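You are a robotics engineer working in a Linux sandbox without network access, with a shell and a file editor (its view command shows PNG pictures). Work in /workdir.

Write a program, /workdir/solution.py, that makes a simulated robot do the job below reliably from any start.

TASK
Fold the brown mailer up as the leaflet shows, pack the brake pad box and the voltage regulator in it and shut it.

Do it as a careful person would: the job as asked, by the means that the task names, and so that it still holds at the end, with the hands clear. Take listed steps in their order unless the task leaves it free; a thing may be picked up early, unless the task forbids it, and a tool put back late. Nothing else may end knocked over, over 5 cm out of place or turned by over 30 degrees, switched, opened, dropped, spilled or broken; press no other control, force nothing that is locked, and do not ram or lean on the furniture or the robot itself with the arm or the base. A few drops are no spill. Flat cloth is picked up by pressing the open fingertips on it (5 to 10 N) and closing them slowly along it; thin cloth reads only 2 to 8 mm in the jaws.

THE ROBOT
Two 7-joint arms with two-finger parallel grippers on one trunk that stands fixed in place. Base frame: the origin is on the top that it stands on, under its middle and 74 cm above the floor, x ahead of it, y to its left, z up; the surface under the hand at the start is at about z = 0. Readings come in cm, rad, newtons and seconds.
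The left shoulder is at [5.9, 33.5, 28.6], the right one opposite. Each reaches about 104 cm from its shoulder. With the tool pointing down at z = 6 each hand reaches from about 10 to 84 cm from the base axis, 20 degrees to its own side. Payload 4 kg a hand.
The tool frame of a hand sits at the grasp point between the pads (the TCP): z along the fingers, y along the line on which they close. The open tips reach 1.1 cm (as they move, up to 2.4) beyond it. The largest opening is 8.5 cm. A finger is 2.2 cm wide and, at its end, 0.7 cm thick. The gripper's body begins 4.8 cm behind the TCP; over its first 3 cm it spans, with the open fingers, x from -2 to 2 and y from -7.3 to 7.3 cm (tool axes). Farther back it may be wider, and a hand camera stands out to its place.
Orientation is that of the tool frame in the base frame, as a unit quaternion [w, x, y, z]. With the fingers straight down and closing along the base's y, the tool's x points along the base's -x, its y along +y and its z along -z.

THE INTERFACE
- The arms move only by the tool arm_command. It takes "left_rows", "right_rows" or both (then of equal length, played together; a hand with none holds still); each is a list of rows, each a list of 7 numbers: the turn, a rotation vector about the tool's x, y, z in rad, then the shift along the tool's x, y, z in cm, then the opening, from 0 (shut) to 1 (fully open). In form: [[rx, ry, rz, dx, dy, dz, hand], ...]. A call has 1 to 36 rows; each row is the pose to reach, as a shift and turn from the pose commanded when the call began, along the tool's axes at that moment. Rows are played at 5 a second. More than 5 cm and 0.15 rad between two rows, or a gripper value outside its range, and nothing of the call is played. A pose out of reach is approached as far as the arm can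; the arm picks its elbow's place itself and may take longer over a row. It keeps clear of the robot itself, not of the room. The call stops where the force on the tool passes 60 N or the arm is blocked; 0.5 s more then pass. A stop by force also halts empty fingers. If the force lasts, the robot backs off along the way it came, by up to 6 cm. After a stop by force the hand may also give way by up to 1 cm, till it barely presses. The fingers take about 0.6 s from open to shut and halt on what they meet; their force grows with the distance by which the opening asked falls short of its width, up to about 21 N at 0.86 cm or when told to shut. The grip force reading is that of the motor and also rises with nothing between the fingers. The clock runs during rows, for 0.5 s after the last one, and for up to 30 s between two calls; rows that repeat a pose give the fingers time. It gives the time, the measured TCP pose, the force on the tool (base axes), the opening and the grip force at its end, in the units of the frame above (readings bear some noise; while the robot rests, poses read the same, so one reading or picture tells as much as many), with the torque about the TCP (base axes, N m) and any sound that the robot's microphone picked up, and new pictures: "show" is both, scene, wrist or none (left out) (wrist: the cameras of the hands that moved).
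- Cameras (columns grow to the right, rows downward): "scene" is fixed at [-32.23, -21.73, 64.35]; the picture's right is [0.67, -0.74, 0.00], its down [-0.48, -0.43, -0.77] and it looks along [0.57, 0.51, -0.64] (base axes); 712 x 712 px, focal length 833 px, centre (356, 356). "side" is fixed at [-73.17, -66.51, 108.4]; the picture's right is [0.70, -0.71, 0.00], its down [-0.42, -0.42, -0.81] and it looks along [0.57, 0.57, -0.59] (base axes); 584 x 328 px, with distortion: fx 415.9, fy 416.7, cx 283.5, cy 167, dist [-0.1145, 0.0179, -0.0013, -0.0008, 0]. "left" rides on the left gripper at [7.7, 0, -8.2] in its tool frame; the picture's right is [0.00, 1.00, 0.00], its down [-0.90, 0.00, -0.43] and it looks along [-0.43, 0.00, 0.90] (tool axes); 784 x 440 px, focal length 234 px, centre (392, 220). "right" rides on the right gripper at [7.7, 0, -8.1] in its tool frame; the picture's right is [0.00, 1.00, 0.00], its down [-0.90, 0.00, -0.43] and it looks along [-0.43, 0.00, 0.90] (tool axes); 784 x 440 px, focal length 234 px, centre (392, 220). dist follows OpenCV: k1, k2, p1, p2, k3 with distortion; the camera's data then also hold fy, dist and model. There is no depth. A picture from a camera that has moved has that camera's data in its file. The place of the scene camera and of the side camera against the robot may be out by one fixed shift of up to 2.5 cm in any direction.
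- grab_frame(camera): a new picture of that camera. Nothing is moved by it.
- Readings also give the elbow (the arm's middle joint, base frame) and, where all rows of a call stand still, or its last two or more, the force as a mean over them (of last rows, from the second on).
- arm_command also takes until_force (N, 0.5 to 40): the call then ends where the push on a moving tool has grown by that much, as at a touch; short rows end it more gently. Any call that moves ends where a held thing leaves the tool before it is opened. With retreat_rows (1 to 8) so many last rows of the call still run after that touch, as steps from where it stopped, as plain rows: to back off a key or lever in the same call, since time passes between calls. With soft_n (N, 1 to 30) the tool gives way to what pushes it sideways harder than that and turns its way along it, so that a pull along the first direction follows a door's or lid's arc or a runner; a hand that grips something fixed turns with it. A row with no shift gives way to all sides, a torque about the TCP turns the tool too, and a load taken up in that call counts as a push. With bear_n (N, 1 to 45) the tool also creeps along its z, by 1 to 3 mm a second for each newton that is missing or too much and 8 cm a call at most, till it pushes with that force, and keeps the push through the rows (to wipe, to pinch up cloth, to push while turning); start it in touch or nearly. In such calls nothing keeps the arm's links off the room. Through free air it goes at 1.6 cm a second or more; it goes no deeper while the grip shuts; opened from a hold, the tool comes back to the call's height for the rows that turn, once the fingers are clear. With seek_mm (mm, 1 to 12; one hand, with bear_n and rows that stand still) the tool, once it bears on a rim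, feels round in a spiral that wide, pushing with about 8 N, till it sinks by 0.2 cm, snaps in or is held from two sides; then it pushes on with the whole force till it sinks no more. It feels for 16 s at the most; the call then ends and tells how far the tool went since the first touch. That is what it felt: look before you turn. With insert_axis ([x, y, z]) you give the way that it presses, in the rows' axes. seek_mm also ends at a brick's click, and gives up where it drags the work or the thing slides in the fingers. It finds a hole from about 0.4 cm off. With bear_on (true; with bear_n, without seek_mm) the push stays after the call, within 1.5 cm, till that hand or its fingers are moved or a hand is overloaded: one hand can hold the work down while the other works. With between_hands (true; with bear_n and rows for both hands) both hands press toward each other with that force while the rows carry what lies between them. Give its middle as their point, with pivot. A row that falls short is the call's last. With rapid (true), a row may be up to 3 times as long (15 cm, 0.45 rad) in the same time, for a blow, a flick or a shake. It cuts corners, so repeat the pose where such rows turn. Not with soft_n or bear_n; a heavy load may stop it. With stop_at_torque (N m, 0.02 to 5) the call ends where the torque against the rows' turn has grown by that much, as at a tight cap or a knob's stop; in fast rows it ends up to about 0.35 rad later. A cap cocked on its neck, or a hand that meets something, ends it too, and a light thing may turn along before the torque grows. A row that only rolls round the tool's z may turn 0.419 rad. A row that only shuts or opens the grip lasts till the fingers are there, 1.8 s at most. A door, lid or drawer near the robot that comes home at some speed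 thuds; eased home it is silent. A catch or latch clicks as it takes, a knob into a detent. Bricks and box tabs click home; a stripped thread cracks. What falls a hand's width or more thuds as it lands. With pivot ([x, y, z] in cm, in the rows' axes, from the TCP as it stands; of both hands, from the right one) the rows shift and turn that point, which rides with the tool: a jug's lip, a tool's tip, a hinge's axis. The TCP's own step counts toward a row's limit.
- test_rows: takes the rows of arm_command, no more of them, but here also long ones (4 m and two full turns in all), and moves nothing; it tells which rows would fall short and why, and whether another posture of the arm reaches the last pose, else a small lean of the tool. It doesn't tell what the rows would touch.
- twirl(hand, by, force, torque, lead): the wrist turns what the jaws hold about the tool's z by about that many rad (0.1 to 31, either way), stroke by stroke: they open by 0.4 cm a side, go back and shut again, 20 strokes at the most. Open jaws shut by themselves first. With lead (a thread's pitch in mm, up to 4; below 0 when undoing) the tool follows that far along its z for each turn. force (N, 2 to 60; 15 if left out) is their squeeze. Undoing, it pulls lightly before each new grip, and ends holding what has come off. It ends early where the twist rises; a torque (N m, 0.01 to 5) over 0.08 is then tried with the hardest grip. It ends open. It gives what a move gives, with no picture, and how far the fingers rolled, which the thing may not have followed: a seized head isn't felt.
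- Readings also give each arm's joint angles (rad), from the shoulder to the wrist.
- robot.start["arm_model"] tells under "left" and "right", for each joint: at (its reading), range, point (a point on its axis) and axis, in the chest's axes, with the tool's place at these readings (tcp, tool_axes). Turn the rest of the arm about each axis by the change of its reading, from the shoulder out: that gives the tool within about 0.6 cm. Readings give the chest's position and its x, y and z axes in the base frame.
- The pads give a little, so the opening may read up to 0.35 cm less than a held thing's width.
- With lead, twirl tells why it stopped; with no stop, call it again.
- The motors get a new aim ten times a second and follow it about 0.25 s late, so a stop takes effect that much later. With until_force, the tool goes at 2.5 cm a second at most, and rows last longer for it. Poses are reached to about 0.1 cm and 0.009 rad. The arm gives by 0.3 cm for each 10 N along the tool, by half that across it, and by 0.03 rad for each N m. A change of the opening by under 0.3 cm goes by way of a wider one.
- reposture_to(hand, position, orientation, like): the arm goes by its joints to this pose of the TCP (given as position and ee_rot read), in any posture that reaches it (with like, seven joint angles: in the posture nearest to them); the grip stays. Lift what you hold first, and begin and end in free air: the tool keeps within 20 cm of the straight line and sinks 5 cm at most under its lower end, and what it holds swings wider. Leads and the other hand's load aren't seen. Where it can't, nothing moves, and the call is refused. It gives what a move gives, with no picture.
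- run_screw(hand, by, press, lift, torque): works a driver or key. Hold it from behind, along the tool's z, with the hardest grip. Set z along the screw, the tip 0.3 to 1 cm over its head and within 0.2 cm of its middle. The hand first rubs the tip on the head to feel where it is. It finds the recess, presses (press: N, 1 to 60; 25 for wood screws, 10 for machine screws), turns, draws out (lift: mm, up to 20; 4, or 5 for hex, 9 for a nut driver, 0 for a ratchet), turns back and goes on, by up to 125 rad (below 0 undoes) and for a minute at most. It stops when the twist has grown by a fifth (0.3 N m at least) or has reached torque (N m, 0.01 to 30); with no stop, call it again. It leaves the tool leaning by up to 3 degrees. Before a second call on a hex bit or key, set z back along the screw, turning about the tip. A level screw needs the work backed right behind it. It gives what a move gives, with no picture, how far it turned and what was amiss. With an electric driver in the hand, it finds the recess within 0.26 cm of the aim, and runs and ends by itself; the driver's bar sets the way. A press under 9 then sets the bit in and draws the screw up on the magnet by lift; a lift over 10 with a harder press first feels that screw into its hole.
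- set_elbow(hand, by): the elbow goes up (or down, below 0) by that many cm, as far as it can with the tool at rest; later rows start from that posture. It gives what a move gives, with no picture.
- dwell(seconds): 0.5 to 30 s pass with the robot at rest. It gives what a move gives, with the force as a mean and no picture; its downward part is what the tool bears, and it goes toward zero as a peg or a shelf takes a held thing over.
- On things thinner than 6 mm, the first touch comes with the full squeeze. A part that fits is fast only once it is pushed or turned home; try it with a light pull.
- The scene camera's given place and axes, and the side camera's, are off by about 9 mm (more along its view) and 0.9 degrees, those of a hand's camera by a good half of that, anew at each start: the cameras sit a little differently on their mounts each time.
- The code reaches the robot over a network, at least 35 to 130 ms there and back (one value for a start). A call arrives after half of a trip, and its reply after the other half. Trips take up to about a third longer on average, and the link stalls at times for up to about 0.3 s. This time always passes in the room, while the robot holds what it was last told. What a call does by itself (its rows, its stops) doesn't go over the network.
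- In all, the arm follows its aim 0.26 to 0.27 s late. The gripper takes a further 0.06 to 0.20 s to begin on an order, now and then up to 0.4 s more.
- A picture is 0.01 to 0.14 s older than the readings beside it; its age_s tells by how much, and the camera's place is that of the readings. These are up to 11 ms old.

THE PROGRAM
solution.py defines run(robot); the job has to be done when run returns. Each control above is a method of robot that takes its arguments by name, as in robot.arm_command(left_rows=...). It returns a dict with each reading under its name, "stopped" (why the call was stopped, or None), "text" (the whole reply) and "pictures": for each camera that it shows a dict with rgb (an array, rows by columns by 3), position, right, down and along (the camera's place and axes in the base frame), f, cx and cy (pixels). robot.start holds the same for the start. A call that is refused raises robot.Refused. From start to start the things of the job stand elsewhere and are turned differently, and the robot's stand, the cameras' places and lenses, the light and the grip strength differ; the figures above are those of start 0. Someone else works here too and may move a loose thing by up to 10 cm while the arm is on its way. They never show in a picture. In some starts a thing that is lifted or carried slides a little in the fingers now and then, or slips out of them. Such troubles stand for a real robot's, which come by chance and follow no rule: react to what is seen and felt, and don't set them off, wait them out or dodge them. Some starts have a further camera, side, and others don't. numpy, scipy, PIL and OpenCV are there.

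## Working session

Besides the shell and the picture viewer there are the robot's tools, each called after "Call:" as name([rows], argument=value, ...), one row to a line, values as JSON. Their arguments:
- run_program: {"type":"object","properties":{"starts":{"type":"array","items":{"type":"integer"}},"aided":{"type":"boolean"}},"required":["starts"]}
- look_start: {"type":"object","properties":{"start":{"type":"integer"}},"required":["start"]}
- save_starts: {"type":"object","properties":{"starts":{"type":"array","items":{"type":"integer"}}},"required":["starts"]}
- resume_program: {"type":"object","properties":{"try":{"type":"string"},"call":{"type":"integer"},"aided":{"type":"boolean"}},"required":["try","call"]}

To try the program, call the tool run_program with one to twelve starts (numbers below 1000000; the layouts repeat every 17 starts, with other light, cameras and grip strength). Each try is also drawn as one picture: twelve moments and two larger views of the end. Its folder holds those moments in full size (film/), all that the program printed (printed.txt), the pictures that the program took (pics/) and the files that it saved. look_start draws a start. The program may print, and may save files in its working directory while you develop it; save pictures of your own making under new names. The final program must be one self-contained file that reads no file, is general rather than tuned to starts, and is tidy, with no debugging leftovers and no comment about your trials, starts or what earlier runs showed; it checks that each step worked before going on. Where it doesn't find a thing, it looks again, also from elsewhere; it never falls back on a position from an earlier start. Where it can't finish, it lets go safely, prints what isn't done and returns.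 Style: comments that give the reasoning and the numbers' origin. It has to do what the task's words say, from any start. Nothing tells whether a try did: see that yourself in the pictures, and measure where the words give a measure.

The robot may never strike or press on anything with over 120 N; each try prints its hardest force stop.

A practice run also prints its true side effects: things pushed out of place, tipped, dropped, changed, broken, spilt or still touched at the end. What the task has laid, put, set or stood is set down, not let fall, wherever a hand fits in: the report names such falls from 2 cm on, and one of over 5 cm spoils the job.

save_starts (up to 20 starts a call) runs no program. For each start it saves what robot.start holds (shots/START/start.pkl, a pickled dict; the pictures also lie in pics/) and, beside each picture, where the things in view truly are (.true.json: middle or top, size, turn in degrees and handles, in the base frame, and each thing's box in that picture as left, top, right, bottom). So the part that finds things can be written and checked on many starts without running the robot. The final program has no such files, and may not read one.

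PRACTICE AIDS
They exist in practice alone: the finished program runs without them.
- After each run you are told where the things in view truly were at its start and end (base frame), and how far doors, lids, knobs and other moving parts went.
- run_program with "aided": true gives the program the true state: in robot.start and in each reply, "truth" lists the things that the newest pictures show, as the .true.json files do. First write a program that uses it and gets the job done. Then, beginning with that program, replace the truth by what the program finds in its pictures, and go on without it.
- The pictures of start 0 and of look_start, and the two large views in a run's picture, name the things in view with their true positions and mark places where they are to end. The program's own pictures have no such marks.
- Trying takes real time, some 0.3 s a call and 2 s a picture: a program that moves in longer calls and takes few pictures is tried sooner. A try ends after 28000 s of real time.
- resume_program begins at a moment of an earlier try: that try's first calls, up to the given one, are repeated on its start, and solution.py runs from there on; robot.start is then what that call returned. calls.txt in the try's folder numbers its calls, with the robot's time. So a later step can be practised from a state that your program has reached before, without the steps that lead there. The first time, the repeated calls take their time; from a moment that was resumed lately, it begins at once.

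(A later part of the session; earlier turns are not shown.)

```bash
cd /workdir/dev; ls; wc -l core.py sight.py paths.py places.py steps.py; cat steps.py
```

```text
B
L
LS
V
VL
bak
bak53
bak57
bak59
bak60
bak61
bak62
core.py
core_v1.py
dbg.py
dbg_v1.py
dv.py
e1.py
e2.py
e3.py
e4.py
ed.py
lay.py
lib0.py
m1.py
m2.py
mock.py
paths.py
places.py
poses.npy
sight.py
steps.py
steps_v1.py
steps_v2.py
t1.py
t10.py
t11.py
t12.py
t13.py
t14.py
t15.py
t16.py
t17.py
t18.py
t19.py
t2.py
t20.py
t3.py
t4.py
t5.py
t6.py
t7.py
t8.py
t9.py
vt.py
x1.py
x2.py
x3.py
   401 core.py
   349 sight.py
   218 paths.py
   159 places.py
   793 steps.py
  1920 total


# ---------------------------------------------------------------------------------------------------------------
# The job.

TRIES = 4
# An item's top matches with 0.5 to 0.9 when it is in full view, and other things on the table with up to 0.35.
SURE = 0.42
# A shut lid is at 90 degrees; one whose tuck flap has missed the mailer springs back to about 50.
SHUT = 72
# The angles to which the creases spring back. The ears are bent outward as they scrape past the side flaps.
BACK_STANDING = {"back wall": 82, "lid": -19, "tuck": 4, "left back ear": -29, "right back ear": -29}
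FRONT_STANDING = {"front wall": 90, "left front ear": -40, "right front ear": -40}
SIDE_CREASES, SIDE_SPRUNG = ("outer wall", "wall top", "inner wall"), (52, 45, 60)
# The angles within which they lie if the hand loses the lid while raising it.
HALF_BENT = {"back wall": (0, 100), "lid": (-25, 45), "tuck": (-10, 70)}


@dataclass
class Item:
    name: str
    width: float
    matcher: object
    side: int            # its half of the mailer
    place: Place = None  # where it was last seen
    spot: Place = None   # where it waits while the mailer is folded
    hand: str = None     # the hand that packs it


class Job:
    def __init__(self, robot):
        self.bot = Robot(robot)
        self.items = [Item("brake pad box", 4.8, brake_box_match, 1),
                      Item("voltage regulator", 4.4, regulator_match, -1)]
        self.site = None
        self.cameras = {}
        self.state = {}          # the mailer's x, y and yaw, and the angle of each crease
        self.places = {}         # where the mailer lies for each stage
        self.dodge = 0           # 1 where the back wall has to be folded right in front of the left arm
        self.lid_bent = False    # after a try to shut them, lid and tuck flap hang forward
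        self.holds = {}          # hand: the pose in which it holds the mailer down
        self.loads = {}          # hand: the way back to where it took up its item
        self.clicks_before = {}  # hand: the count of clicks when it began its side wall

    @property
    def box(self):
        return Place(self.state["x"], self.state["y"], self.state["yaw"])

    def expect(self, place, angles=()):
        self.state.update(angles, x=place.x, y=place.y, yaw=place.yaw)

    # Looking and planning.

    def view(self, camera):
        picture = self.bot.io.grab_frame(camera=camera)["pictures"][camera]
        return View(picture, self.cameras[camera], np.vstack([TRUNK, *map(self.bot.balls, HANDS)]))

    def views_from(self, hand, stations):
        """Pictures from above, at stations given as (x, y, the camera's side)."""
        poses = [Pose([x, y, 20], down(side), OPEN) for x, y, side in stations]
        self.bot.travel(hand, poses)
        views = []
        for pose in poses:
            self.bot.move(hand, [pose, pose])
            views.append(self.view(hand))
        self.bot.park(hand)
        return views

    def overview(self):
        """The mailer from both sides and from the scene camera."""
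        x, y = np.clip(self.box.x, 26, 32), self.box.y
        return (self.views_from("right", [(x - 4, min(y - 17, 22), -EY)])
                + self.views_from("left", [(x + 4, y + 17, EY)]) + [self.view("scene")])

    def look(self, ranges=(), views=None):
        """Find the mailer anew. `ranges` has the creases that are in doubt, with their least and greatest angles."""
        ranges, views = dict(ranges), views or [self.view(camera) for camera in self.cameras]
        doubt = {**dict.fromkeys(CREASES, 3), **dict.fromkeys(ranges, 10), "x": 2, "y": 2, "yaw": 6}
        seen, quality = fit_outline(views, search_angles(views, self.state, ranges), doubt)
        if quality < 0.7:
            elsewhere = search_angles(views, search_place(views, self.state, (16, 16), 40), ranges)
            seen, quality = max((seen, quality), fit_outline(views, elsewhere, doubt), key=lambda fit: fit[1])
        require(quality > 0.3, "the mailer does not look as it should")
        self.state.update({k: seen[k] for k in ("x", "y", "yaw", *ranges)})

    def survey(self):
        """Find everything. The blank's known outline also tells how each camera sits on its mount."""
        for hand in HANDS:
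            self.bot.park(hand, OPEN)
        self.cameras = {"scene": Camera(1.5, 0.02), "left": Camera(0.5, 0.01), "right": Camera(0.5, 0.01)}
        # The rough search keeps to the table before the robot, as the furniture around it is brown too.
        flat = dict(dict.fromkeys(CREASES, 0.0), x=16, y=30, yaw=0)
        self.state = search_place([self.view(camera) for camera in self.cameras], flat, (14, 36), 60)
        y = self.state["y"]
        near = min(y, 25)
        right = self.views_from("right", [(22, near - 10, -EY), (22, near + 2, EY), (30, near - 28, -EX),
                                          (29, near - 54, -EX)])
        close = right + self.views_from("left", [(31, y + 18, -EX), (31, y + 6, -EY)])
        scene, doubt = self.view("scene"), {"x": 3, "y": 3, "yaw": 10}
        rough = search_place(close, flat, (14, 36), 60)
        self.state = fit_outline(close, search_place(close, rough, (3, 3), 8), doubt)[0]
        afar = fit_outline([scene], search_place([scene], self.state, (8, 8), 3), doubt)[0]
        scene.camera.error[:3] += scene.axes @ [self.state["x"] - afar["x"], self.state["y"] - afar["y"], 0]
        self.state, quality = fit_outline([scene] + close, self.state, doubt, self.cameras.values())
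        require(quality > 0.6, "the flat mailer is not to be seen")
        for item in self.items:
            score, item.place = find_item(close, item.matcher, (28, y), 45)
            require(score > 0.36, f"the {item.name} is not to be seen")
        stands = [place for score, place in (find_stand(close, y), find_stand(right[-1:], y - 72)) if score > 0.25]
        own = self.box(lying()) + [item.place(ITEM) for item in self.items]
        self.site = self.bot.site = Site([scene] + close, stands, own, self.bot.arm)
        self.plan()
        for hand in HANDS:
            self.bot.park(hand)

    def plan(self):
        """Choose the mailer's place for each stage, and for each item a spot off its track and a hand.

        The places wished for lie midway between the mast and the left arm's foot: close to the robot while the
        blank is long, and farther out once the left wrist has to work over it."""
        best_place = self.site.best_place
        _, place, self.dodge = best_place(Place(28.3, 17.5, 0), [doubling_stage(0), doubling_stage(1)])
        self.bot.rest = {hand: REST[hand] + (place.y - 17.5) * EY for hand in HANDS}
        self.places = {"lifting": best_place(Place(11, 17.5, 0), [lifting_stage(self.dodge)]).place, "doubling": place}
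        for name, *stages in (("front", FRONT), ("right ears", ear_stage("right"), ear_stage("right", steep=True)),
                              ("left ears", ear_stage("left")), ("left wall", rolling_stage("left")),
                              ("right wall", rolling_stage("right"))):
            place = self.places[name] = best_place(place, stages).place
        stops = [self.box, best_place(self.box, CATCHING).place, *self.places.values()]
        track = [outline for k, (a, b) in enumerate(pairwise(stops)) for share in np.linspace(0, 1, 6)
                 for outline in a.towards(b, share)(lying() if k < 2 else BACK_UP)]
        self.places["shutting"] = best_place(Place(24.5, 19, 0), [SHUTTING]).place
        # The item that is moved first goes farther, and keeps clear of where the other one still lies.
        for item, other, aside in zip(self.items, self.items[::-1], (39, 29)):
            wishes, plans = {"right": Place(place.x + 6, place.y - aside, 0), "left": item.place}, []
            beside = [(other.spot or other.place)(ITEM)] + [self.places[hand + " wall"](FLAP_STRIP) for hand in HANDS]
            for item.hand, wish in wishes.items():
                spot = self.site.item_spot(wish, {item.hand, self.fetching_hand(item)}, beside, track, 20, 45)
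                box = best_place(self.places["shutting"], [packing_stage(item.hand, item.side, item.width)])
                plans.append((spot.cost + box.cost, item.hand, spot.place, box.place))
            _, item.hand, item.spot, self.places[item.name] = min(plans)

    def choose(self, hand, routes):
        """The index of the first route that the arm follows well and freely, else of the best."""
        merits = []
        for poses in routes:
            clear = min(0.15, (self.site.clearance(between(poses[0], poses))[0] - 0.6) / 10)
            merits.append(min(clear, self.bot.ways(hand, poses)[0][0]) if clear > -0.1 else clear - 1)
            if merits[-1] > 0.14:
                break
        return int(np.argmax(merits))

    # The two items.

    def fetching_hand(self, item):
        reaches = self.bot.arm[item.hand].reach([item.place(item_grip(OPEN)).lifted()])[0] > 0.5
        return item.hand if reaches else OTHER[item.hand]

    def spot_item(self, item, hand):
        """Find the item from the hand over it; where that fails, from higher up and from both sides."""
        last = item.place
        for shift in ((0, 0, 0), (0, 0, 11), (0, 8, 0), (0, -16, 0)):
            if any(shift):
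                self.bot.move(hand, [self.bot.aim[hand].moved(vec(*shift))] * 3)
            score, place = find_item([self.view(hand)], item.matcher, last.o, 20 if any(shift) else 12)
            if score > (0.25 if np.linalg.norm(place.o - last.o) < 3 else SURE):
                item.place = place
                return
        item.place = None
        raise Trouble(f"the {item.name} is not where it was")

    def still_below(self, item, hand):
        """Whether the item lies where the open fingers, which are just above it, will pass it on both sides."""
        score, place = find_item([self.view(hand)], item.matcher, item.place.o, 1)
        return score > 0.2 and all(abs(item.place.local(place.o)[:2]) < [1.6, 0.7])

    def search_item(self, item):
        """Look over the whole table for an item that has been lost from sight."""
        middle = self.places["front"]
        y = middle.y
        views = (self.views_from("right", [(24, y - 36, -EY), (24, y - 19, -EY)])
                 + self.views_from("left", [(32, y + 19, EY), (31, y + 30, -EX)]))
        score, place = find_item(views, item.matcher, middle.o, 50)
        require(score > SURE, f"the {item.name} is not to be seen")
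        item.place = place

    def pick(self, item, hand, onward, leans):
        """Take the item so that it can be carried along one of the routes `onward(lean)`. Gives that route."""
        def route(grip, rest):
            low = item.place(grip)
            carry = self.site.carry_way(low.lifted(rest[0].p[2]), rest[0])
            return [low.moved(9 * EZ, OPEN), low, *carry, *rest[1:], rest[-1].lifted(14)]

        bot, blocked, doubted = self.bot, False, False
        for _ in range(8):
            options = [(item_grip(item.width + 1.8, flip, lean), rest) for lean in leans for flip in (0, 180)
                       for rest in onward(lean)]
            # A half turn is left out, as the wrist might take it either way round.
            options = [(grip, rest) for grip, rest in options if item.place(grip).R[:, 1] @ rest[0].R[:, 1] > -0.85]
            grip, rest = options[self.choose(hand, [route(*option) for option in options])]
            bot.travel(hand, route(grip, rest))
            last = item.place
            self.spot_item(item, hand)
            if np.linalg.norm(item.place.o - last.o) > 2 or abs(sin(item.place.yaw - last.yaw)) > 0.25:
                blocked = False
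                continue
            if blocked or self.site.clearance([item.place(grip)])[0] < 0.3:
                self.draw_out(item, hand)
                blocked = False
                continue
            low = item.place(Place(0, 0, 180 * (cos(item.place.yaw - last.yaw) < 0))(grip))
            bot.move(hand, [low.moved(7 * EZ)] * 3)
            free = bot.move(hand, [low.moved(2 * EZ)] * 3, 0.5, until_force=5)
            # The item may have been moved meanwhile. The fingers hide much of it, so a second doubt is overruled.
            doubted = not doubted and not self.still_below(item, hand)
            if free and not doubted:
                bot.move(hand, low, 0.1, until_force=3)
            arrived = bot.aim[hand].p[2] < low.p[2] + 0.4
            blocked = not arrived and not doubted
            if arrived:
                bot.move(hand, [bot.aim[hand].moved(gap=0)] * 4, 1.5)
                if abs(bot.pose(hand).gap - item.width) < 0.4:
                    self.loads[hand] = [bot.aim[hand].lifted(rest[0].p[2]), bot.aim[hand]]
                    return rest
            self.let_go(hand, min(OPEN, item.width + 2.5))
        raise Trouble(f"the {item.name} could not be gripped")

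    def draw_out(self, item, hand):
        """With a fingertip on its top, draw an item away from what leaves the open hand no room."""
        view = self.view(hand)
        seen = [find_item([view], other.matcher, item.place.o, 8) for other in self.items if other is not item]
        beside = [place(ITEM) for score, place in seen if score > SURE]
        free = self.site.item_spot(item.place, [hand], beside).place
        way_out = unit(free.towards(self.places["front"], 0.02).o - item.place.o)
        tops = [tip_at(item.place.o + ITEM_HEIGHT * EZ, down(turn(EZ, a) @ way_out), 0) for a in (0, 45, -45, 90, -90)]
        routes = [[top.moved(5 * EZ), top, top.moved(4.5 * way_out)] for top in tops]
        route = routes[self.choose(hand, routes)]
        self.bot.travel(hand, route)
        self.bear(hand, route[1], 8)
        self.drag(hand, route[2:], 8)
        item.place = Place(*route[2].p[:2], item.place.yaw)

    def carry(self, hand, route):
        """Lift the held item to the height of the route's first pose, and take it along the route."""
        there = self.site.carry_way(self.bot.aim[hand].lifted(route[0].p[2]), route[0])
        self.bot.move(hand, there + route[1:], 2.5, holding=True)

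    def set_down(self, hand, route):
        bot, goal = self.bot, route[-1]
        self.carry(hand, [*route[:-1], goal.moved(1.2 * EZ)])
        bot.move(hand, goal.moved(-0.9 * EZ), 0.2, until_force=4)
        require(abs(bot.aim[hand].p[2] - goal.p[2]) < 0.8, "the table is not felt under the load")
        del self.loads[hand]
        self.let_go(hand, bot.pose(hand).gap + 2)
< truncated lines 321-590 >
...k"] > 20 else self.catch_tuck)(near, later)
        # A light pull keeps the plate straight, so that the crease at the floor yields and not the lid's.
        angles = np.maximum(rest, (0, 0, 0, 3, 6, *range(10, 75, 5)))
        bot.move("left", self.box([plate(a, max(66, a), pull=np.interp(a, (30, 60), (0.5, 0.1))) for a in angles]
                                  + [plate(74, 100)]), 1, holding=True)

        # With the lid up the blank is short enough to go out from the robot. The right hand hovers over its floor.
        bot.lift("right", 0.9)
        bot.move("right", self.box(hold(20)).moved(0.15 * EZ))
        places = [(t, self.box.towards(far, t)) for t in np.linspace(0, 1, 20)]
        bot.move_both({"left": [place(plate(74 + 4 * t, 100 + 5 * t).moved(2.5 * t * EX)) for t, place in places],
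                       "right": [place(hold(20 + 13 * t)).moved(0.2 * EZ) for t, place in places]}, holding=True)
        self.expect(far, {"back wall": 70, "lid": 6, "tuck": 30})
        self.bear("right", far(hold(33)), 20)
        self.look({"back wall": (45, 85)})
        box = self.box
        # The crease's spring leaves the blank 1.6 cm behind. Any more tells that the flap has slid in the fingers.
        slid = 0.65 * np.clip(-far.local(box.o)[0] - 1.6, 0, 2)
        bot.move("left", box([plate(a, min(slope, lean)) for a, slope in ((80, 102), (90, 100), (100, 97), (112, 95))]),
                 1, holding=True)
        # A pull tells that the crease hangs in the air, and the floor would swing away as soon as it is let go.
        while bot.force("left")[2] < -2.5 and slid > -1.5:
            slid -= 0.2
            bot.move("left", [box(plate(112, min(95, lean)))] * 4)

        # Past upright the lid itself holds the floor down. The right hand goes round it to behind the wall.
        bot.lift("right", 2)
        self.holds = {}
        here = box.local(bot.aim["right"])
        bot.move("right", box([here.moved(-20 * EY, OPEN), Pose(here.p + vec(4, -24, 8), hold(0).R, 0)]))
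        beside, above = box([press(128).moved(vec(1, -22, 5)), press(128).moved(vec(1, 0, 3))])
        bot.travel("right", [beside, *box([press(128), press(175)])])
        bot.move("left", box([plate(122, min(99, lean)), plate(132, lean)]), 1, holding=True)
        bot.move("right", [above, box(press(122))], 2)
        for pushed, back, lid in ((132, 131, 131), (148, 142, 127), (164, 152, 119), (180, 160, 112), (184, 162, 111)):
            bot.move_both({"left": [box(plate(back, lean, lid))], "right": [box(press(pushed))]}, 0.3)
        bot.move_both({"left": box([plate(back, lean, lid) for back, lid in ((150, 117), (140, 120), (132, 116))]),
                       "right": box([press(angle) for angle in (158, 140, 120)])})
        bot.move("right", [above, beside], 2)
        bot.move("left", box([plate(120, min(96, lean), 103), plate(100, 82, 83), plate(83, 74, 68)]), 1)
        self.let_go("left", 3.5)
        bot.park("right")
        self.expect(box, BACK_STANDING)
        self.look({"back wall": (30, 100), "lid": (-25, 45)})
        require(self.state["back wall"] > 68, "the back wall does not stand")

    def front_wall(self):
        bot, goal = self.bot, self.places["front"]
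        if self.state["front wall"] > 70:
            self.expect(self.box, FRONT_STANDING)
            return
        if self.box.distance(goal) > 2.5:
            self.drag_to(goal, FLOOR_HOLD["right"][0])
        self.hold("left", *FLOOR_HOLD["left"])
        flap = self.raise_flap("right", FRONT_FLAP, front_sweep(FRONT_FLAP))
        path = self.box(front_sweep(flap))
        bot.move("right", path[:8] + path[7:8] * 3, 0.7)
        require(bot.force("right") @ self.box.R @ flap.out > 1, "the front wall has slipped off the finger")
        bot.move("right", path[8:] + path[-1:] * 4, 0.35)
        bot.move("right", path[:2:-1], 1.5)
        bot.shift("right", self.box.R @ vec(0, flap.detour, 6))
        self.expect(self.box, FRONT_STANDING)
        self.look({"front wall": (0, 110)})
        bot.park("right")
        require(self.state["front wall"] > 70, "the front wall does not stand")

    def double_over(self, hand, name, sweep, squeeze, leave):
        bot = self.bot
        bot.move(hand, self.box(sweep), 0.8)
        bot.move(hand, self.box(squeeze), 0.35)
        layers = bot.pose(hand).gap / CARD
        bot.move(hand, self.box(leave), 0.4)
        require(1.5 < layers < 4.5, f"the {name} did not fold")
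        self.state[name] = 90

    def ear(self, hand, end):
        name = f"{hand} {end} ear"
        self.slide_to(self.places[hand + " ears"])
        self.hold(OTHER[hand], *FLOOR_HOLD[OTHER[hand]])
        low, steep = (ear_paths(SIDE[hand], 1 if end == "back" else -1, min(self.state[name], -10), steep)
                      for steep in (False, True))
        cramped = name == "right front ear" and self.bot.arm[hand].reach(self.box(sum(low, [])))[0] < 0.5
        paths = steep if cramped else low
        self.approach(hand, [paths[0][0].moved(4 * EZ)] + sum(paths, []))
        self.double_over(hand, name, *paths)
        self.bot.park(hand)

    def side_wall(self, hand):
        """Stand the side flap up, wrap it over the ears, and press its tab into the floor's slot."""
        bot, side = self.bot, SIDE[hand]
        self.slide_to(self.places[hand + " wall"])
        self.hold(OTHER[hand], *(FLOOR_HOLD["right"] if hand == "left" else INNER_HOLD))
        clicks = self.clicks_before.setdefault(hand, bot.clicks)
        creases = [f"{hand} {part}" for part in SIDE_CREASES]
        if self.state[creases[1]] + self.state[creases[2]] > 50:
            roll = [astride(side, *a) for a in ROLL_AGAIN]
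            self.approach(hand, [roll[0].moved(5 * EZ)] + roll)
        else:
            roll = [astride(side, *a) for a in ROLL[1:2] * 2 + ROLL[1:]]
            flap = self.raise_flap(hand, SIDE_FLAPS[hand], rising_path(SIDE_FLAPS[hand]) + roll)
            bot.move(hand, self.box(rising_path(flap)), 0.8, 0.1)
        bot.move(hand, self.box(roll), 0.4)
        squeeze, top = (self.box(astride(side, (8.3, z), (9, z), shut=True)) for z in (1.2, WALL + CARD))
        bot.move(hand, [squeeze.moved(gap=gap) for gap in np.linspace(2.2, 1.8, 5)], 0.3)
        # The creases' spring drops the tab into its slot, but not while a pad's friction holds it up. The slot has
        # 1 mm of play, so the inner finger nudges the wall on by half of that at a time and backs off in between.
        nudges = [y - back for y in np.arange(0.1, 1, 0.05) for back in 3 * [0] + 3 * [0.45]]
        bot.move(hand, [squeeze.moved(self.box.R @ (side * y * EY), 1.8) for y in nudges])
        for gaps in (np.linspace(1.8, 0.45, 24), np.linspace(0.45, 0, 18)):
            bot.move(hand, [squeeze.moved(gap=gap) for gap in gaps], 0.3)
            # Outer wall, ear and inner wall make three layers.
            layers = bot.pose(hand).gap / CARD
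            if layers < 4:
                break
        loose = squeeze.moved(gap=min(OPEN, layers * CARD + 0.9))
        bot.move(hand, [loose, loose, loose, loose.moved(7 * EZ)], 1)
        require(layers > 2, f"the {hand} side wall did not roll over")
        self.state.update(zip(creases, SIDE_SPRUNG))
        require(layers < 4, f"the {hand} side wall has jammed")
        bot.move(hand, [top.moved(1.6 * EZ)] * 3, 0.5)
        bot.move(hand, top.moved(-0.7 * EZ), 0.15, until_force=8)
        bot.move(hand, [bot.aim[hand]] * 8, bear_n=20)
        bot.lift(hand, 2)
        bot.park(hand)
        require(bot.clicks > clicks, f"the {hand} side wall's tab did not click home")
        self.state.update({**dict.fromkeys(creases, 90), "front wall": 85, "back wall": 84})

    def take_tuck(self, hand, later, flip=0):
        """Pinch the tuck flap from the side, as it stands, and hold the lid nearly upright."""
        def grip():
            back, lid, tuck = (self.state[name] for name in ranges)
            return tuck_from_side(SIDE[hand], back + lid, tuck, back, 5.5, flip)

        ranges = {"back wall": (80, 95), **{name: self.state[name] + vec(-20, 20) for name in ("lid", "tuck")}}
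        upright = tuck_from_side(SIDE[hand], flip=flip)
        self.approach(hand, [grip().back(8), grip(), upright, *later], ranges)
        self.bot.move(hand, self.box(grip().back(6)))
        self.pinch(hand, self.box(grip()))
        path = []
        for angles in np.linspace([self.state[name] for name in ranges], (88, -8, 0), 8):
            self.state.update(zip(ranges, angles))
            path.append(self.box(grip()).moved(gap=0))
        self.bot.move(hand, path, 1)

    def reopen(self):
        """A bent tuck flap hangs too near the right shoulder. So the left hand raises it, with its camera turned
        away from its own arm's foot, and sets the mailer straight by it."""
        self.take_tuck("left", [], 180)
        goal = Place(self.box.x, self.places["shutting"].y, self.places["shutting"].yaw)
        self.bot.move("left", goal(self.box.local(self.bot.aim["left"])), 0.5, 0.03)
        self.expect(goal)

    def wings(self, hands):
        """In turn each hand doubles its wing over and takes the lid from the other. The right wing comes last."""
        bot = self.bot
        for hand in hands:
            self.approach(hand, lid_work(SIDE[hand]))
            self.double_over(hand, f"{hand} wing", *wing_paths(SIDE[hand]))
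            grip = tuck_from_side(SIDE[hand], gap=3)
            bot.move(hand, self.box([grip.back(6.5), grip]), 1.5)
            self.pinch(hand, self.box(grip))
            loose = bot.aim[OTHER[hand]].moved(gap=3)
            bot.move(OTHER[hand], [loose, loose, loose, loose.back(8)], 1.5)
        self.double_over("right", "right wing", *wing_paths(-1))
        bot.park("right")

    def close_lid(self):
        """The left hand bends the tuck flap square and hands the lid over to the right one, which drives it home."""
        bot, self.lid_bent = self.bot, True
        bot.move("left", self.box([tuck_from_side(1, 80 + 42 * t, 90 * t, 90) for t in np.linspace(0, 1, 12)]), 1)
        self.state.update({"back wall": 90, "lid": 32, "tuck": 90})
        self.approach("right", [FORK_WIDE.back(5), FORK_WIDE] + CLOSING)
        require(bot.pose("left").gap > 0.4 * CARD, "the tuck flap has slipped out of the fingers")
        box = self.box
        bot.move("right", box(FORK_WIDE), 0.7)
        bot.move("right", [box(fork(122, 5.5, 38, 7.1))] * 3, 1)
        loose = bot.aim["left"].moved(0.3 * box.R @ way(122), 0.8)
        bot.move("left", [loose] * 4, 1)
        bot.move("left", loose.back(8), 1)
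        bot.move("left", box(PROP[:2]), 1.5)
        bot.move("left", box(PROP[2]), 0.3)
        # Each pose is repeated, as the fingers lag behind the arm.
        bot.move("right", [box(pose) for pose in CLOSING for _ in range(5)], 1)
        bot.move("right", [box(CLOSING[-1])] * 8, bear_n=10)
        bot.lift("right", 8)
        bot.move("left", box(PROP[1::-1]), 1.5)
        for hand in HANDS:
            bot.park(hand)
        self.state.update({"lid": 90, "front wall": 87})
        self.look({"lid": (20, 95)}, self.overview())

    def feel_lid(self):
        """Pictures don't tell the last few degrees, so a fingertip feels how far the lid stands up, and presses it."""
        bot = self.bot
        self.approach("right", [LID_TOP.moved(6 * EZ), LID_TOP])
        bot.move("right", self.box(LID_TOP.moved(-EZ)), 0.2, until_force=2)
        height = bot.pose("right").p[2] - LID_TOP.p[2]
        bot.move("right", [bot.aim["right"]] * 8, bear_n=10)
        bot.lift("right", 4)
        bot.park("right")
        return height

    def shut(self):
        if self.state["lid"] < SHUT:
            if self.lid_bent:
                self.reopen()
                self.wings(["right", "left"])
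            else:
                self.slide_to(self.places["shutting"])
                self.take_tuck("right", lid_work(-1))
                self.wings(["left"])
            self.close_lid()
        require(self.state["lid"] >= SHUT, "the lid has sprung open")
        require(self.feel_lid() < 0.6, "the lid does not lie flat")

    # The order of work.

    def steps(self):
        """(what it is, how it is done, the creases that are in doubt if it fails), in the leaflet's order."""
        steps = [("look at the table", self.survey, None)]
        steps += [(f"set the {item.name} aside", partial(self.set_aside, item), {}) for item in self.items]
        steps += [("fold up the back wall", self.back_wall, HALF_BENT),
                  ("fold up the front wall", self.front_wall, {"front wall": (0, 100)})]
        steps += [(f"fold in the {hand} {end} ear", partial(self.ear, hand, end), {f"{hand} {end} ear": (-50, 100)})
                  for hand in ("right", "left") for end in ("front", "back")]
        steps += [(f"roll over the {hand} side wall", partial(self.side_wall, hand),
                   {f"{hand} {part}": (0, 100) for part in SIDE_CREASES}) for hand in HANDS]
        steps += [(f"pack the {item.name}", partial(self.pack, item), {}) for item in self.items]
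        return steps + [("shut the lid", self.shut, {"lid": (-35, 95), "tuck": (-30, 95)})]

    def withdraw(self):
        """Let go safely: a held item is put back, and each hand backs out along its fingers, the holding one last."""
        bot = self.bot
        for hand in sorted(HANDS, key=lambda hand: hand in self.holds):
            with suppress(Trouble, bot.io.Refused):
                gap = bot.pose(hand).gap
                if hand in self.loads and gap > 1:
                    self.set_down(hand, self.loads[hand])
            with suppress(Trouble, bot.io.Refused):
                if bot.aim[hand].p[2] < CRUISE - 0.5:
                    self.let_go(hand, min(OPEN, gap + 1.5) if gap > 0.4 * CARD else 0, 7)
            with suppress(Trouble, bot.io.Refused):
                bot.park(hand)
        self.holds, self.loads = {}, {}

    def attempt(self, name, step, doubts):
        """Do a step. If it fails, let go, see how things stand, and do it again from there."""
        for again in range(TRIES):
            try:
                if again and doubts is not None:
                    views = self.overview()
                    # The angles come out better the second time, when the mailer's place is known.
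                    for _ in range(2):
                        self.look(doubts, views)
                    if doubts:
                        self.clear_way(views[:2])
                step()
                return True
            except (Trouble, self.bot.io.Refused) as trouble:
                print(f"Trying to {name}: {trouble}")
                self.withdraw()
        return False


def run(robot):
    job = Job(robot)
    steps = job.steps()
    while steps and job.attempt(*steps[0]):
        steps.pop(0)
    print("Not done: " + "; ".join(step[0] for step in steps) if steps else "The mailer is folded, packed and shut.")
```

```bash
cd /workdir/dev; sed -n 255,480p steps.py
```

```text
    def set_aside(self, item, height=3):
        """Bring an item to its spot, carrying it low in case it slips."""
        def onward(lean):
            goals = (item.spot(item_grip(0, flip, lean)) for flip in (0, 180))
            return [[goal.moved(height * EZ), goal] for goal in goals]

        if item.place is None:
            self.search_item(item)
        if item.place.distance(item.spot) < 1:
            return
        hand = self.fetching_hand(item)
        if hand == "left":
            self.bot.travel("right", [Pose(self.bot.rest["right"] + vec(-3, -25, 2), down(-EX), OPEN)])
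        self.set_down(hand, self.pick(item, hand, onward, (0, 14, -14, 28, -28, 40)))
        item.place = item.spot
        self.bot.park("right")

    def clear_way(self, views):
        """Put back a waiting item that has been moved, as it may lie where the fingers have to go."""
        for item in self.items:
            if item.place and not self.packed(item):
                score, place = find_item(views, item.matcher, item.place.o, 8)
                if score > SURE and np.linalg.norm(place.o - item.spot.o) > 2:
                    item.place = place
                    self.set_aside(item)

    def pack(self, item):
        def onward(_):
            # The way in is from the side, past the open lid.
            return [self.box([inside.moved(vec(-1, 23 * SIDE[hand], 9)), inside.moved(9 * EZ), inside])]

        bot, hand, inside = self.bot, item.hand, packing_pose(item.side, item.width)
        self.release()
        if item.place is None:
            self.search_item(item)
        if self.packed(item):
            return
        self.slide_to(self.places[item.name])
        if np.linalg.norm(item.place.o - item.spot.o) > 12:
            self.set_aside(item, 9)
        route = self.pick(item, hand, onward, [0])
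        seat = self.seat(item, 0)
        self.carry(hand, route[:1])
        self.loads[hand].insert(0, route[0])
        bot.move(hand, [route[1]] * 3, 2.5, holding=True)
        self.look()
        # Between the fingers an item is seen up to 1 cm off, so within that only a change tells of a slip.
        slip = self.seat(item, seat) - seat * (abs(seat) < 1)
        goal = self.box(inside.moved(-slip * EX))
        bot.move(hand, [goal.moved(8 * EZ)] * 3, holding=True)
        bot.move(hand, goal, 0.5, until_force=4, holding=True)
        require(bot.aim[hand].p[2] < goal.p[2] + ITEM_HEIGHT + 0.8, f"the {item.name} does not go in")
        goal = bot.aim[hand]
        loose = goal.moved(item.side * 0.4 * goal.R[:, 1], item.width + 1.2)
        del self.loads[hand]
        bot.move(hand, [goal.moved(gap=item.width - 0.5), loose, loose, loose, loose.back(9)], 1)
        item.place = Place(*self.box(vec(0.3, item.side * 3.2, 0))[:2], self.box.yaw)
        bot.move(hand, [loose.back(12).moved(2 * EX, OPEN)] * 3)
        self.spot_item(item, hand)
        bot.park(hand)
        require(self.packed(item), f"the {item.name} is not in the mailer")

    def packed(self, item):
        return all(abs(self.box.local(item.place.o)[:2]) < [HALF_X - 1, HALF_Y - 1])

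    def seat(self, item, otherwise):
        """How far the held item sits off the middle of the fingers, along its length."""
        view = self.view(item.hand).relative(self.bot.pose(item.hand), item_grip(0))
        score, place = find_item([view], item.matcher, (0, 0), 1)
        return place.x if score > 0.2 and abs(place.y) < 0.6 and abs(place.x) < 3 else otherwise

    # Holding and moving the mailer.

    def approach(self, hand, poses, ranges=()):
        """Go to the first of the poses, which are in the mailer's frame, and see that the mailer is still there."""
        for _ in range(3):
            before = self.box
            self.bot.travel(hand, before(poses))
            self.look(ranges)
            for other, pose in self.holds.items():
                require(self.box(pose).distance(self.bot.pose(other)) < 2.5, "the mailer has moved under the hand")
            if np.linalg.norm(self.box(poses[0]).p - before(poses[0]).p) < 2.5:
                self.bot.move(hand, self.box(poses[0]))
                return
        raise Trouble("the mailer does not stay in its place")

    def bear(self, hand, pose, force):
        """Come down to the pose and keep pressing there."""
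        bot = self.bot
        bot.move(hand, pose.moved(0.4 * EZ), 0.5, until_force=6)
        require(bot.aim[hand].p[2] < pose.p[2] + 1.2, "something is in the way of the hand")
        bot.move(hand, [pose.moved(0.3 * EZ)] * 8, bear_n=force, bear_on=True, insert_axis=(pose.R.T @ -EZ).tolist())
        require(np.linalg.norm(bot.force(hand)) > force / 2, "the hand finds nothing to press on")

    def hold(self, hand, pose, force, later=()):
        if hand not in self.holds or self.holds[hand].distance(pose) > 0:
            self.release()
            self.approach(hand, [pose.moved(8 * EZ), pose, *map(self.box.local, later)])
            self.holds[hand] = pose
            self.bear(hand, self.box(pose), force)

    def release(self):
        for hand in self.holds:
            self.bot.lift(hand, 2)
            self.bot.park(hand)
        self.holds = {}

    def drag(self, hand, path, force):
        """The pads grip better than the table, so what the hand presses on goes with it."""
        self.bot.move(hand, path, 0.5, 0.03, bear_n=force, insert_axis=(path[0].R.T @ -EZ).tolist())
        self.bot.lift(hand, 2)
        self.bot.park(hand)

    def pinch(self, hand, pose):
        """Shut the fingers on one layer of card."""
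        bot = self.bot
        bot.move(hand, [pose.moved(gap=bot.aim[hand].gap), pose.moved(gap=0.8)] + [pose.moved(gap=0)] * 3, 0.8)
        require(bot.pose(hand).gap > 0.4 * CARD, "the fingers have missed the card")

    def let_go(self, hand, gap=4.0, back=3):
        loose = self.bot.aim[hand].moved(gap=gap)
        self.bot.move(hand, [loose, loose, loose, loose.back(back)], 1.5)
        self.bot.park(hand)

    def drag_to(self, goal, pose):
        """Move the mailer, while it has no wall to take it by, with the right hand pressing at `pose`."""
        # The arm's give keeps it some 0.7 cm short of the aim.
        path = [self.box.towards(goal, t)(pose) for t in np.linspace(0, 1 + 0.7 / goal.distance(self.box), 8)]
        self.approach("right", [pose.moved(8 * EZ), *map(self.box.local, path)])
        self.bear("right", self.box(pose), 12)
        self.drag("right", path[1:], 12)
        self.expect(goal)
        self.look()

    def lay_out(self):
        """Bring the flat blank to where both hands can get at its far end. Gives the hold that suits that place."""
        for _ in range(4):
            _, goal, k = self.site.best_place(self.box, CATCHING, swing=20)
            if goal.distance(self.box) < 0.5:
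                return LID_HOLDS[k]
            self.drag_to(goal, LID_HOLDS[k])
        raise Trouble("the blank does not come clear of the leaflet")

    def slide_to(self, goal):
        """Bring the mailer to a place by its front wall, held as near its middle as the right hand reaches."""
        grip = wall_grip(np.clip(28 - max(goal.y, self.box.y), -5.5, -2.3))
        for _ in range(4):
            off = goal.local(self.box.o)
            if -0.6 < off[0] < 1 and abs(off[1]) < 1.2 and abs(self.box.yaw - goal.yaw) < 4:
                return
            self.release()
            self.approach("right", [grip.moved(5 * EZ, 4.5), grip, self.box.local(goal(grip))])
            self.pinch("right", self.box(grip))
            self.bot.move("right", goal(grip), 1.0, 0.06)
            self.expect(goal)
            self.let_go("right")
            self.look()
        raise Trouble("the mailer does not come to its place")

    # Folding.

    def raise_flap(self, hand, flap, later):
        """Get a finger behind a flat flap. Gives the flap with its place corrected by what the finger felt."""
        def at(*args, **more):
            return self.box(felt.edge(*args, **more))

        def push():
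            return bot.force(hand) @ outward

        def catch_edge(force, press):
            """Feel for the table, then for the edge, and push on that. Gives how far the aim lies past it."""
            start = self.box(flap.edge(0, 0.9))
            bot.move(hand, [start.moved(height * EZ) for height in (1.8, 1.1, 0.6)])
            bot.move(hand, start.moved(-0.5 * EZ), 0.1, until_force=3)
            require(bot.aim[hand].p[2] < start.p[2] + 0.9, f"something lies at the edge of the {flap.name}")
            felt.hinge = flap.hinge + (bot.aim[hand].p - start.p) * EZ
            # Pressed lightly on the table, the tip cannot ride up over the edge.
            bot.move(hand, [at(-press, 0.8), at(-press, -1.2)], 0.15, until_force=5)
            past = (at(0, 0).p - bot.aim[hand].p) @ outward + 0.03 * force
            for _ in range(5):
                bot.move(hand, [at(-press, -past)] * 5, 0.2)
                if push() > force - 1.2:
                    break
                past += GIVE * (force - push())
            error = (bot.pose(hand).p - at(0, 0).p) @ outward
            felt.hinge = felt.hinge + error * flap.out
            return past + error

        def lift_edge(past):
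            """A short flap is bent till it stays ajar. A long one is held up while the finger tips under it."""
            top = [at(height, -past) for height in (1.9, 2.7, 3.4)] if short else [at(1.1, -past, roll=20)]
            bot.move(hand, [at(0.3, -past), at(1.1, -past), *top], 0.4 if short else 0.25, 0.07)
            if push() < 3:
                return False
            if short:
                bot.move(hand, [at(1.5, 0.9), at(0.3, 0.9)], 0.4)
            else:
                bot.move(hand, [at(1.5, -past, 70, roll=20, yaw=0), at(1.7, -past, 50, roll=20, yaw=0)], 0.25, 0.07)
            return True

        bot, felt, short = self.bot, replace(flap), flap.length <= WALL
        self.approach(hand, [flap.hover(), flap.edge(0, 0.9), *later])
        outward = self.box.R @ flap.out
        if flap.length * sin(self.state[flap.name]) > 2:
            bot.move(hand, at(0.4, 0.9), 1.5)
        else:
            variants = ((0, 0.1), (0, 0.15), (2, 0.05), (-1, 0.2), (3, 0), (1, 0.1))
            require(any(lift_edge(catch_edge(flap.push + more, press)) for more, press in variants),
                    f"the edge of the {flap.name} slips off the finger")
        if short:
            bot.move(hand, at(0.05, 0.9, yaw=0))
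            rise = [at(height, -0.5, depth=1, yaw=0) for height in (2, 3, 3.8)]
            bot.move(hand, [at(0.05, -0.5, yaw=0)] * 3 + rise, 0.3)
        else:
            bot.move(hand, at(2.2, -0.2, 50, depth=0.7, roll=20, yaw=0), 0.25, 0.07)
        return replace(felt, hinge=vec(*felt.hinge[:2], MID))

    def catch_tuck(self, near, later):
        """Bend up the tuck flap of the flat blank, pinch it, and take the blank by it to the place `near`."""
        bot, hold = self.bot, lifting_hold(20, self.dodge)
        self.hold("right", self.lay_out(), 25, later["right"])
        flap = self.raise_flap("left", TUCK_FLAP, [self.box.local(pose) for pose in later["left"]])
        grip = tuck_from_above(flap, 0, 0, 70)
        # The outer finger pushes the flap upright and slides down its back, and then the inner one closes.
        bot.move("left", self.box([flap.touch(*a) for a in (
```

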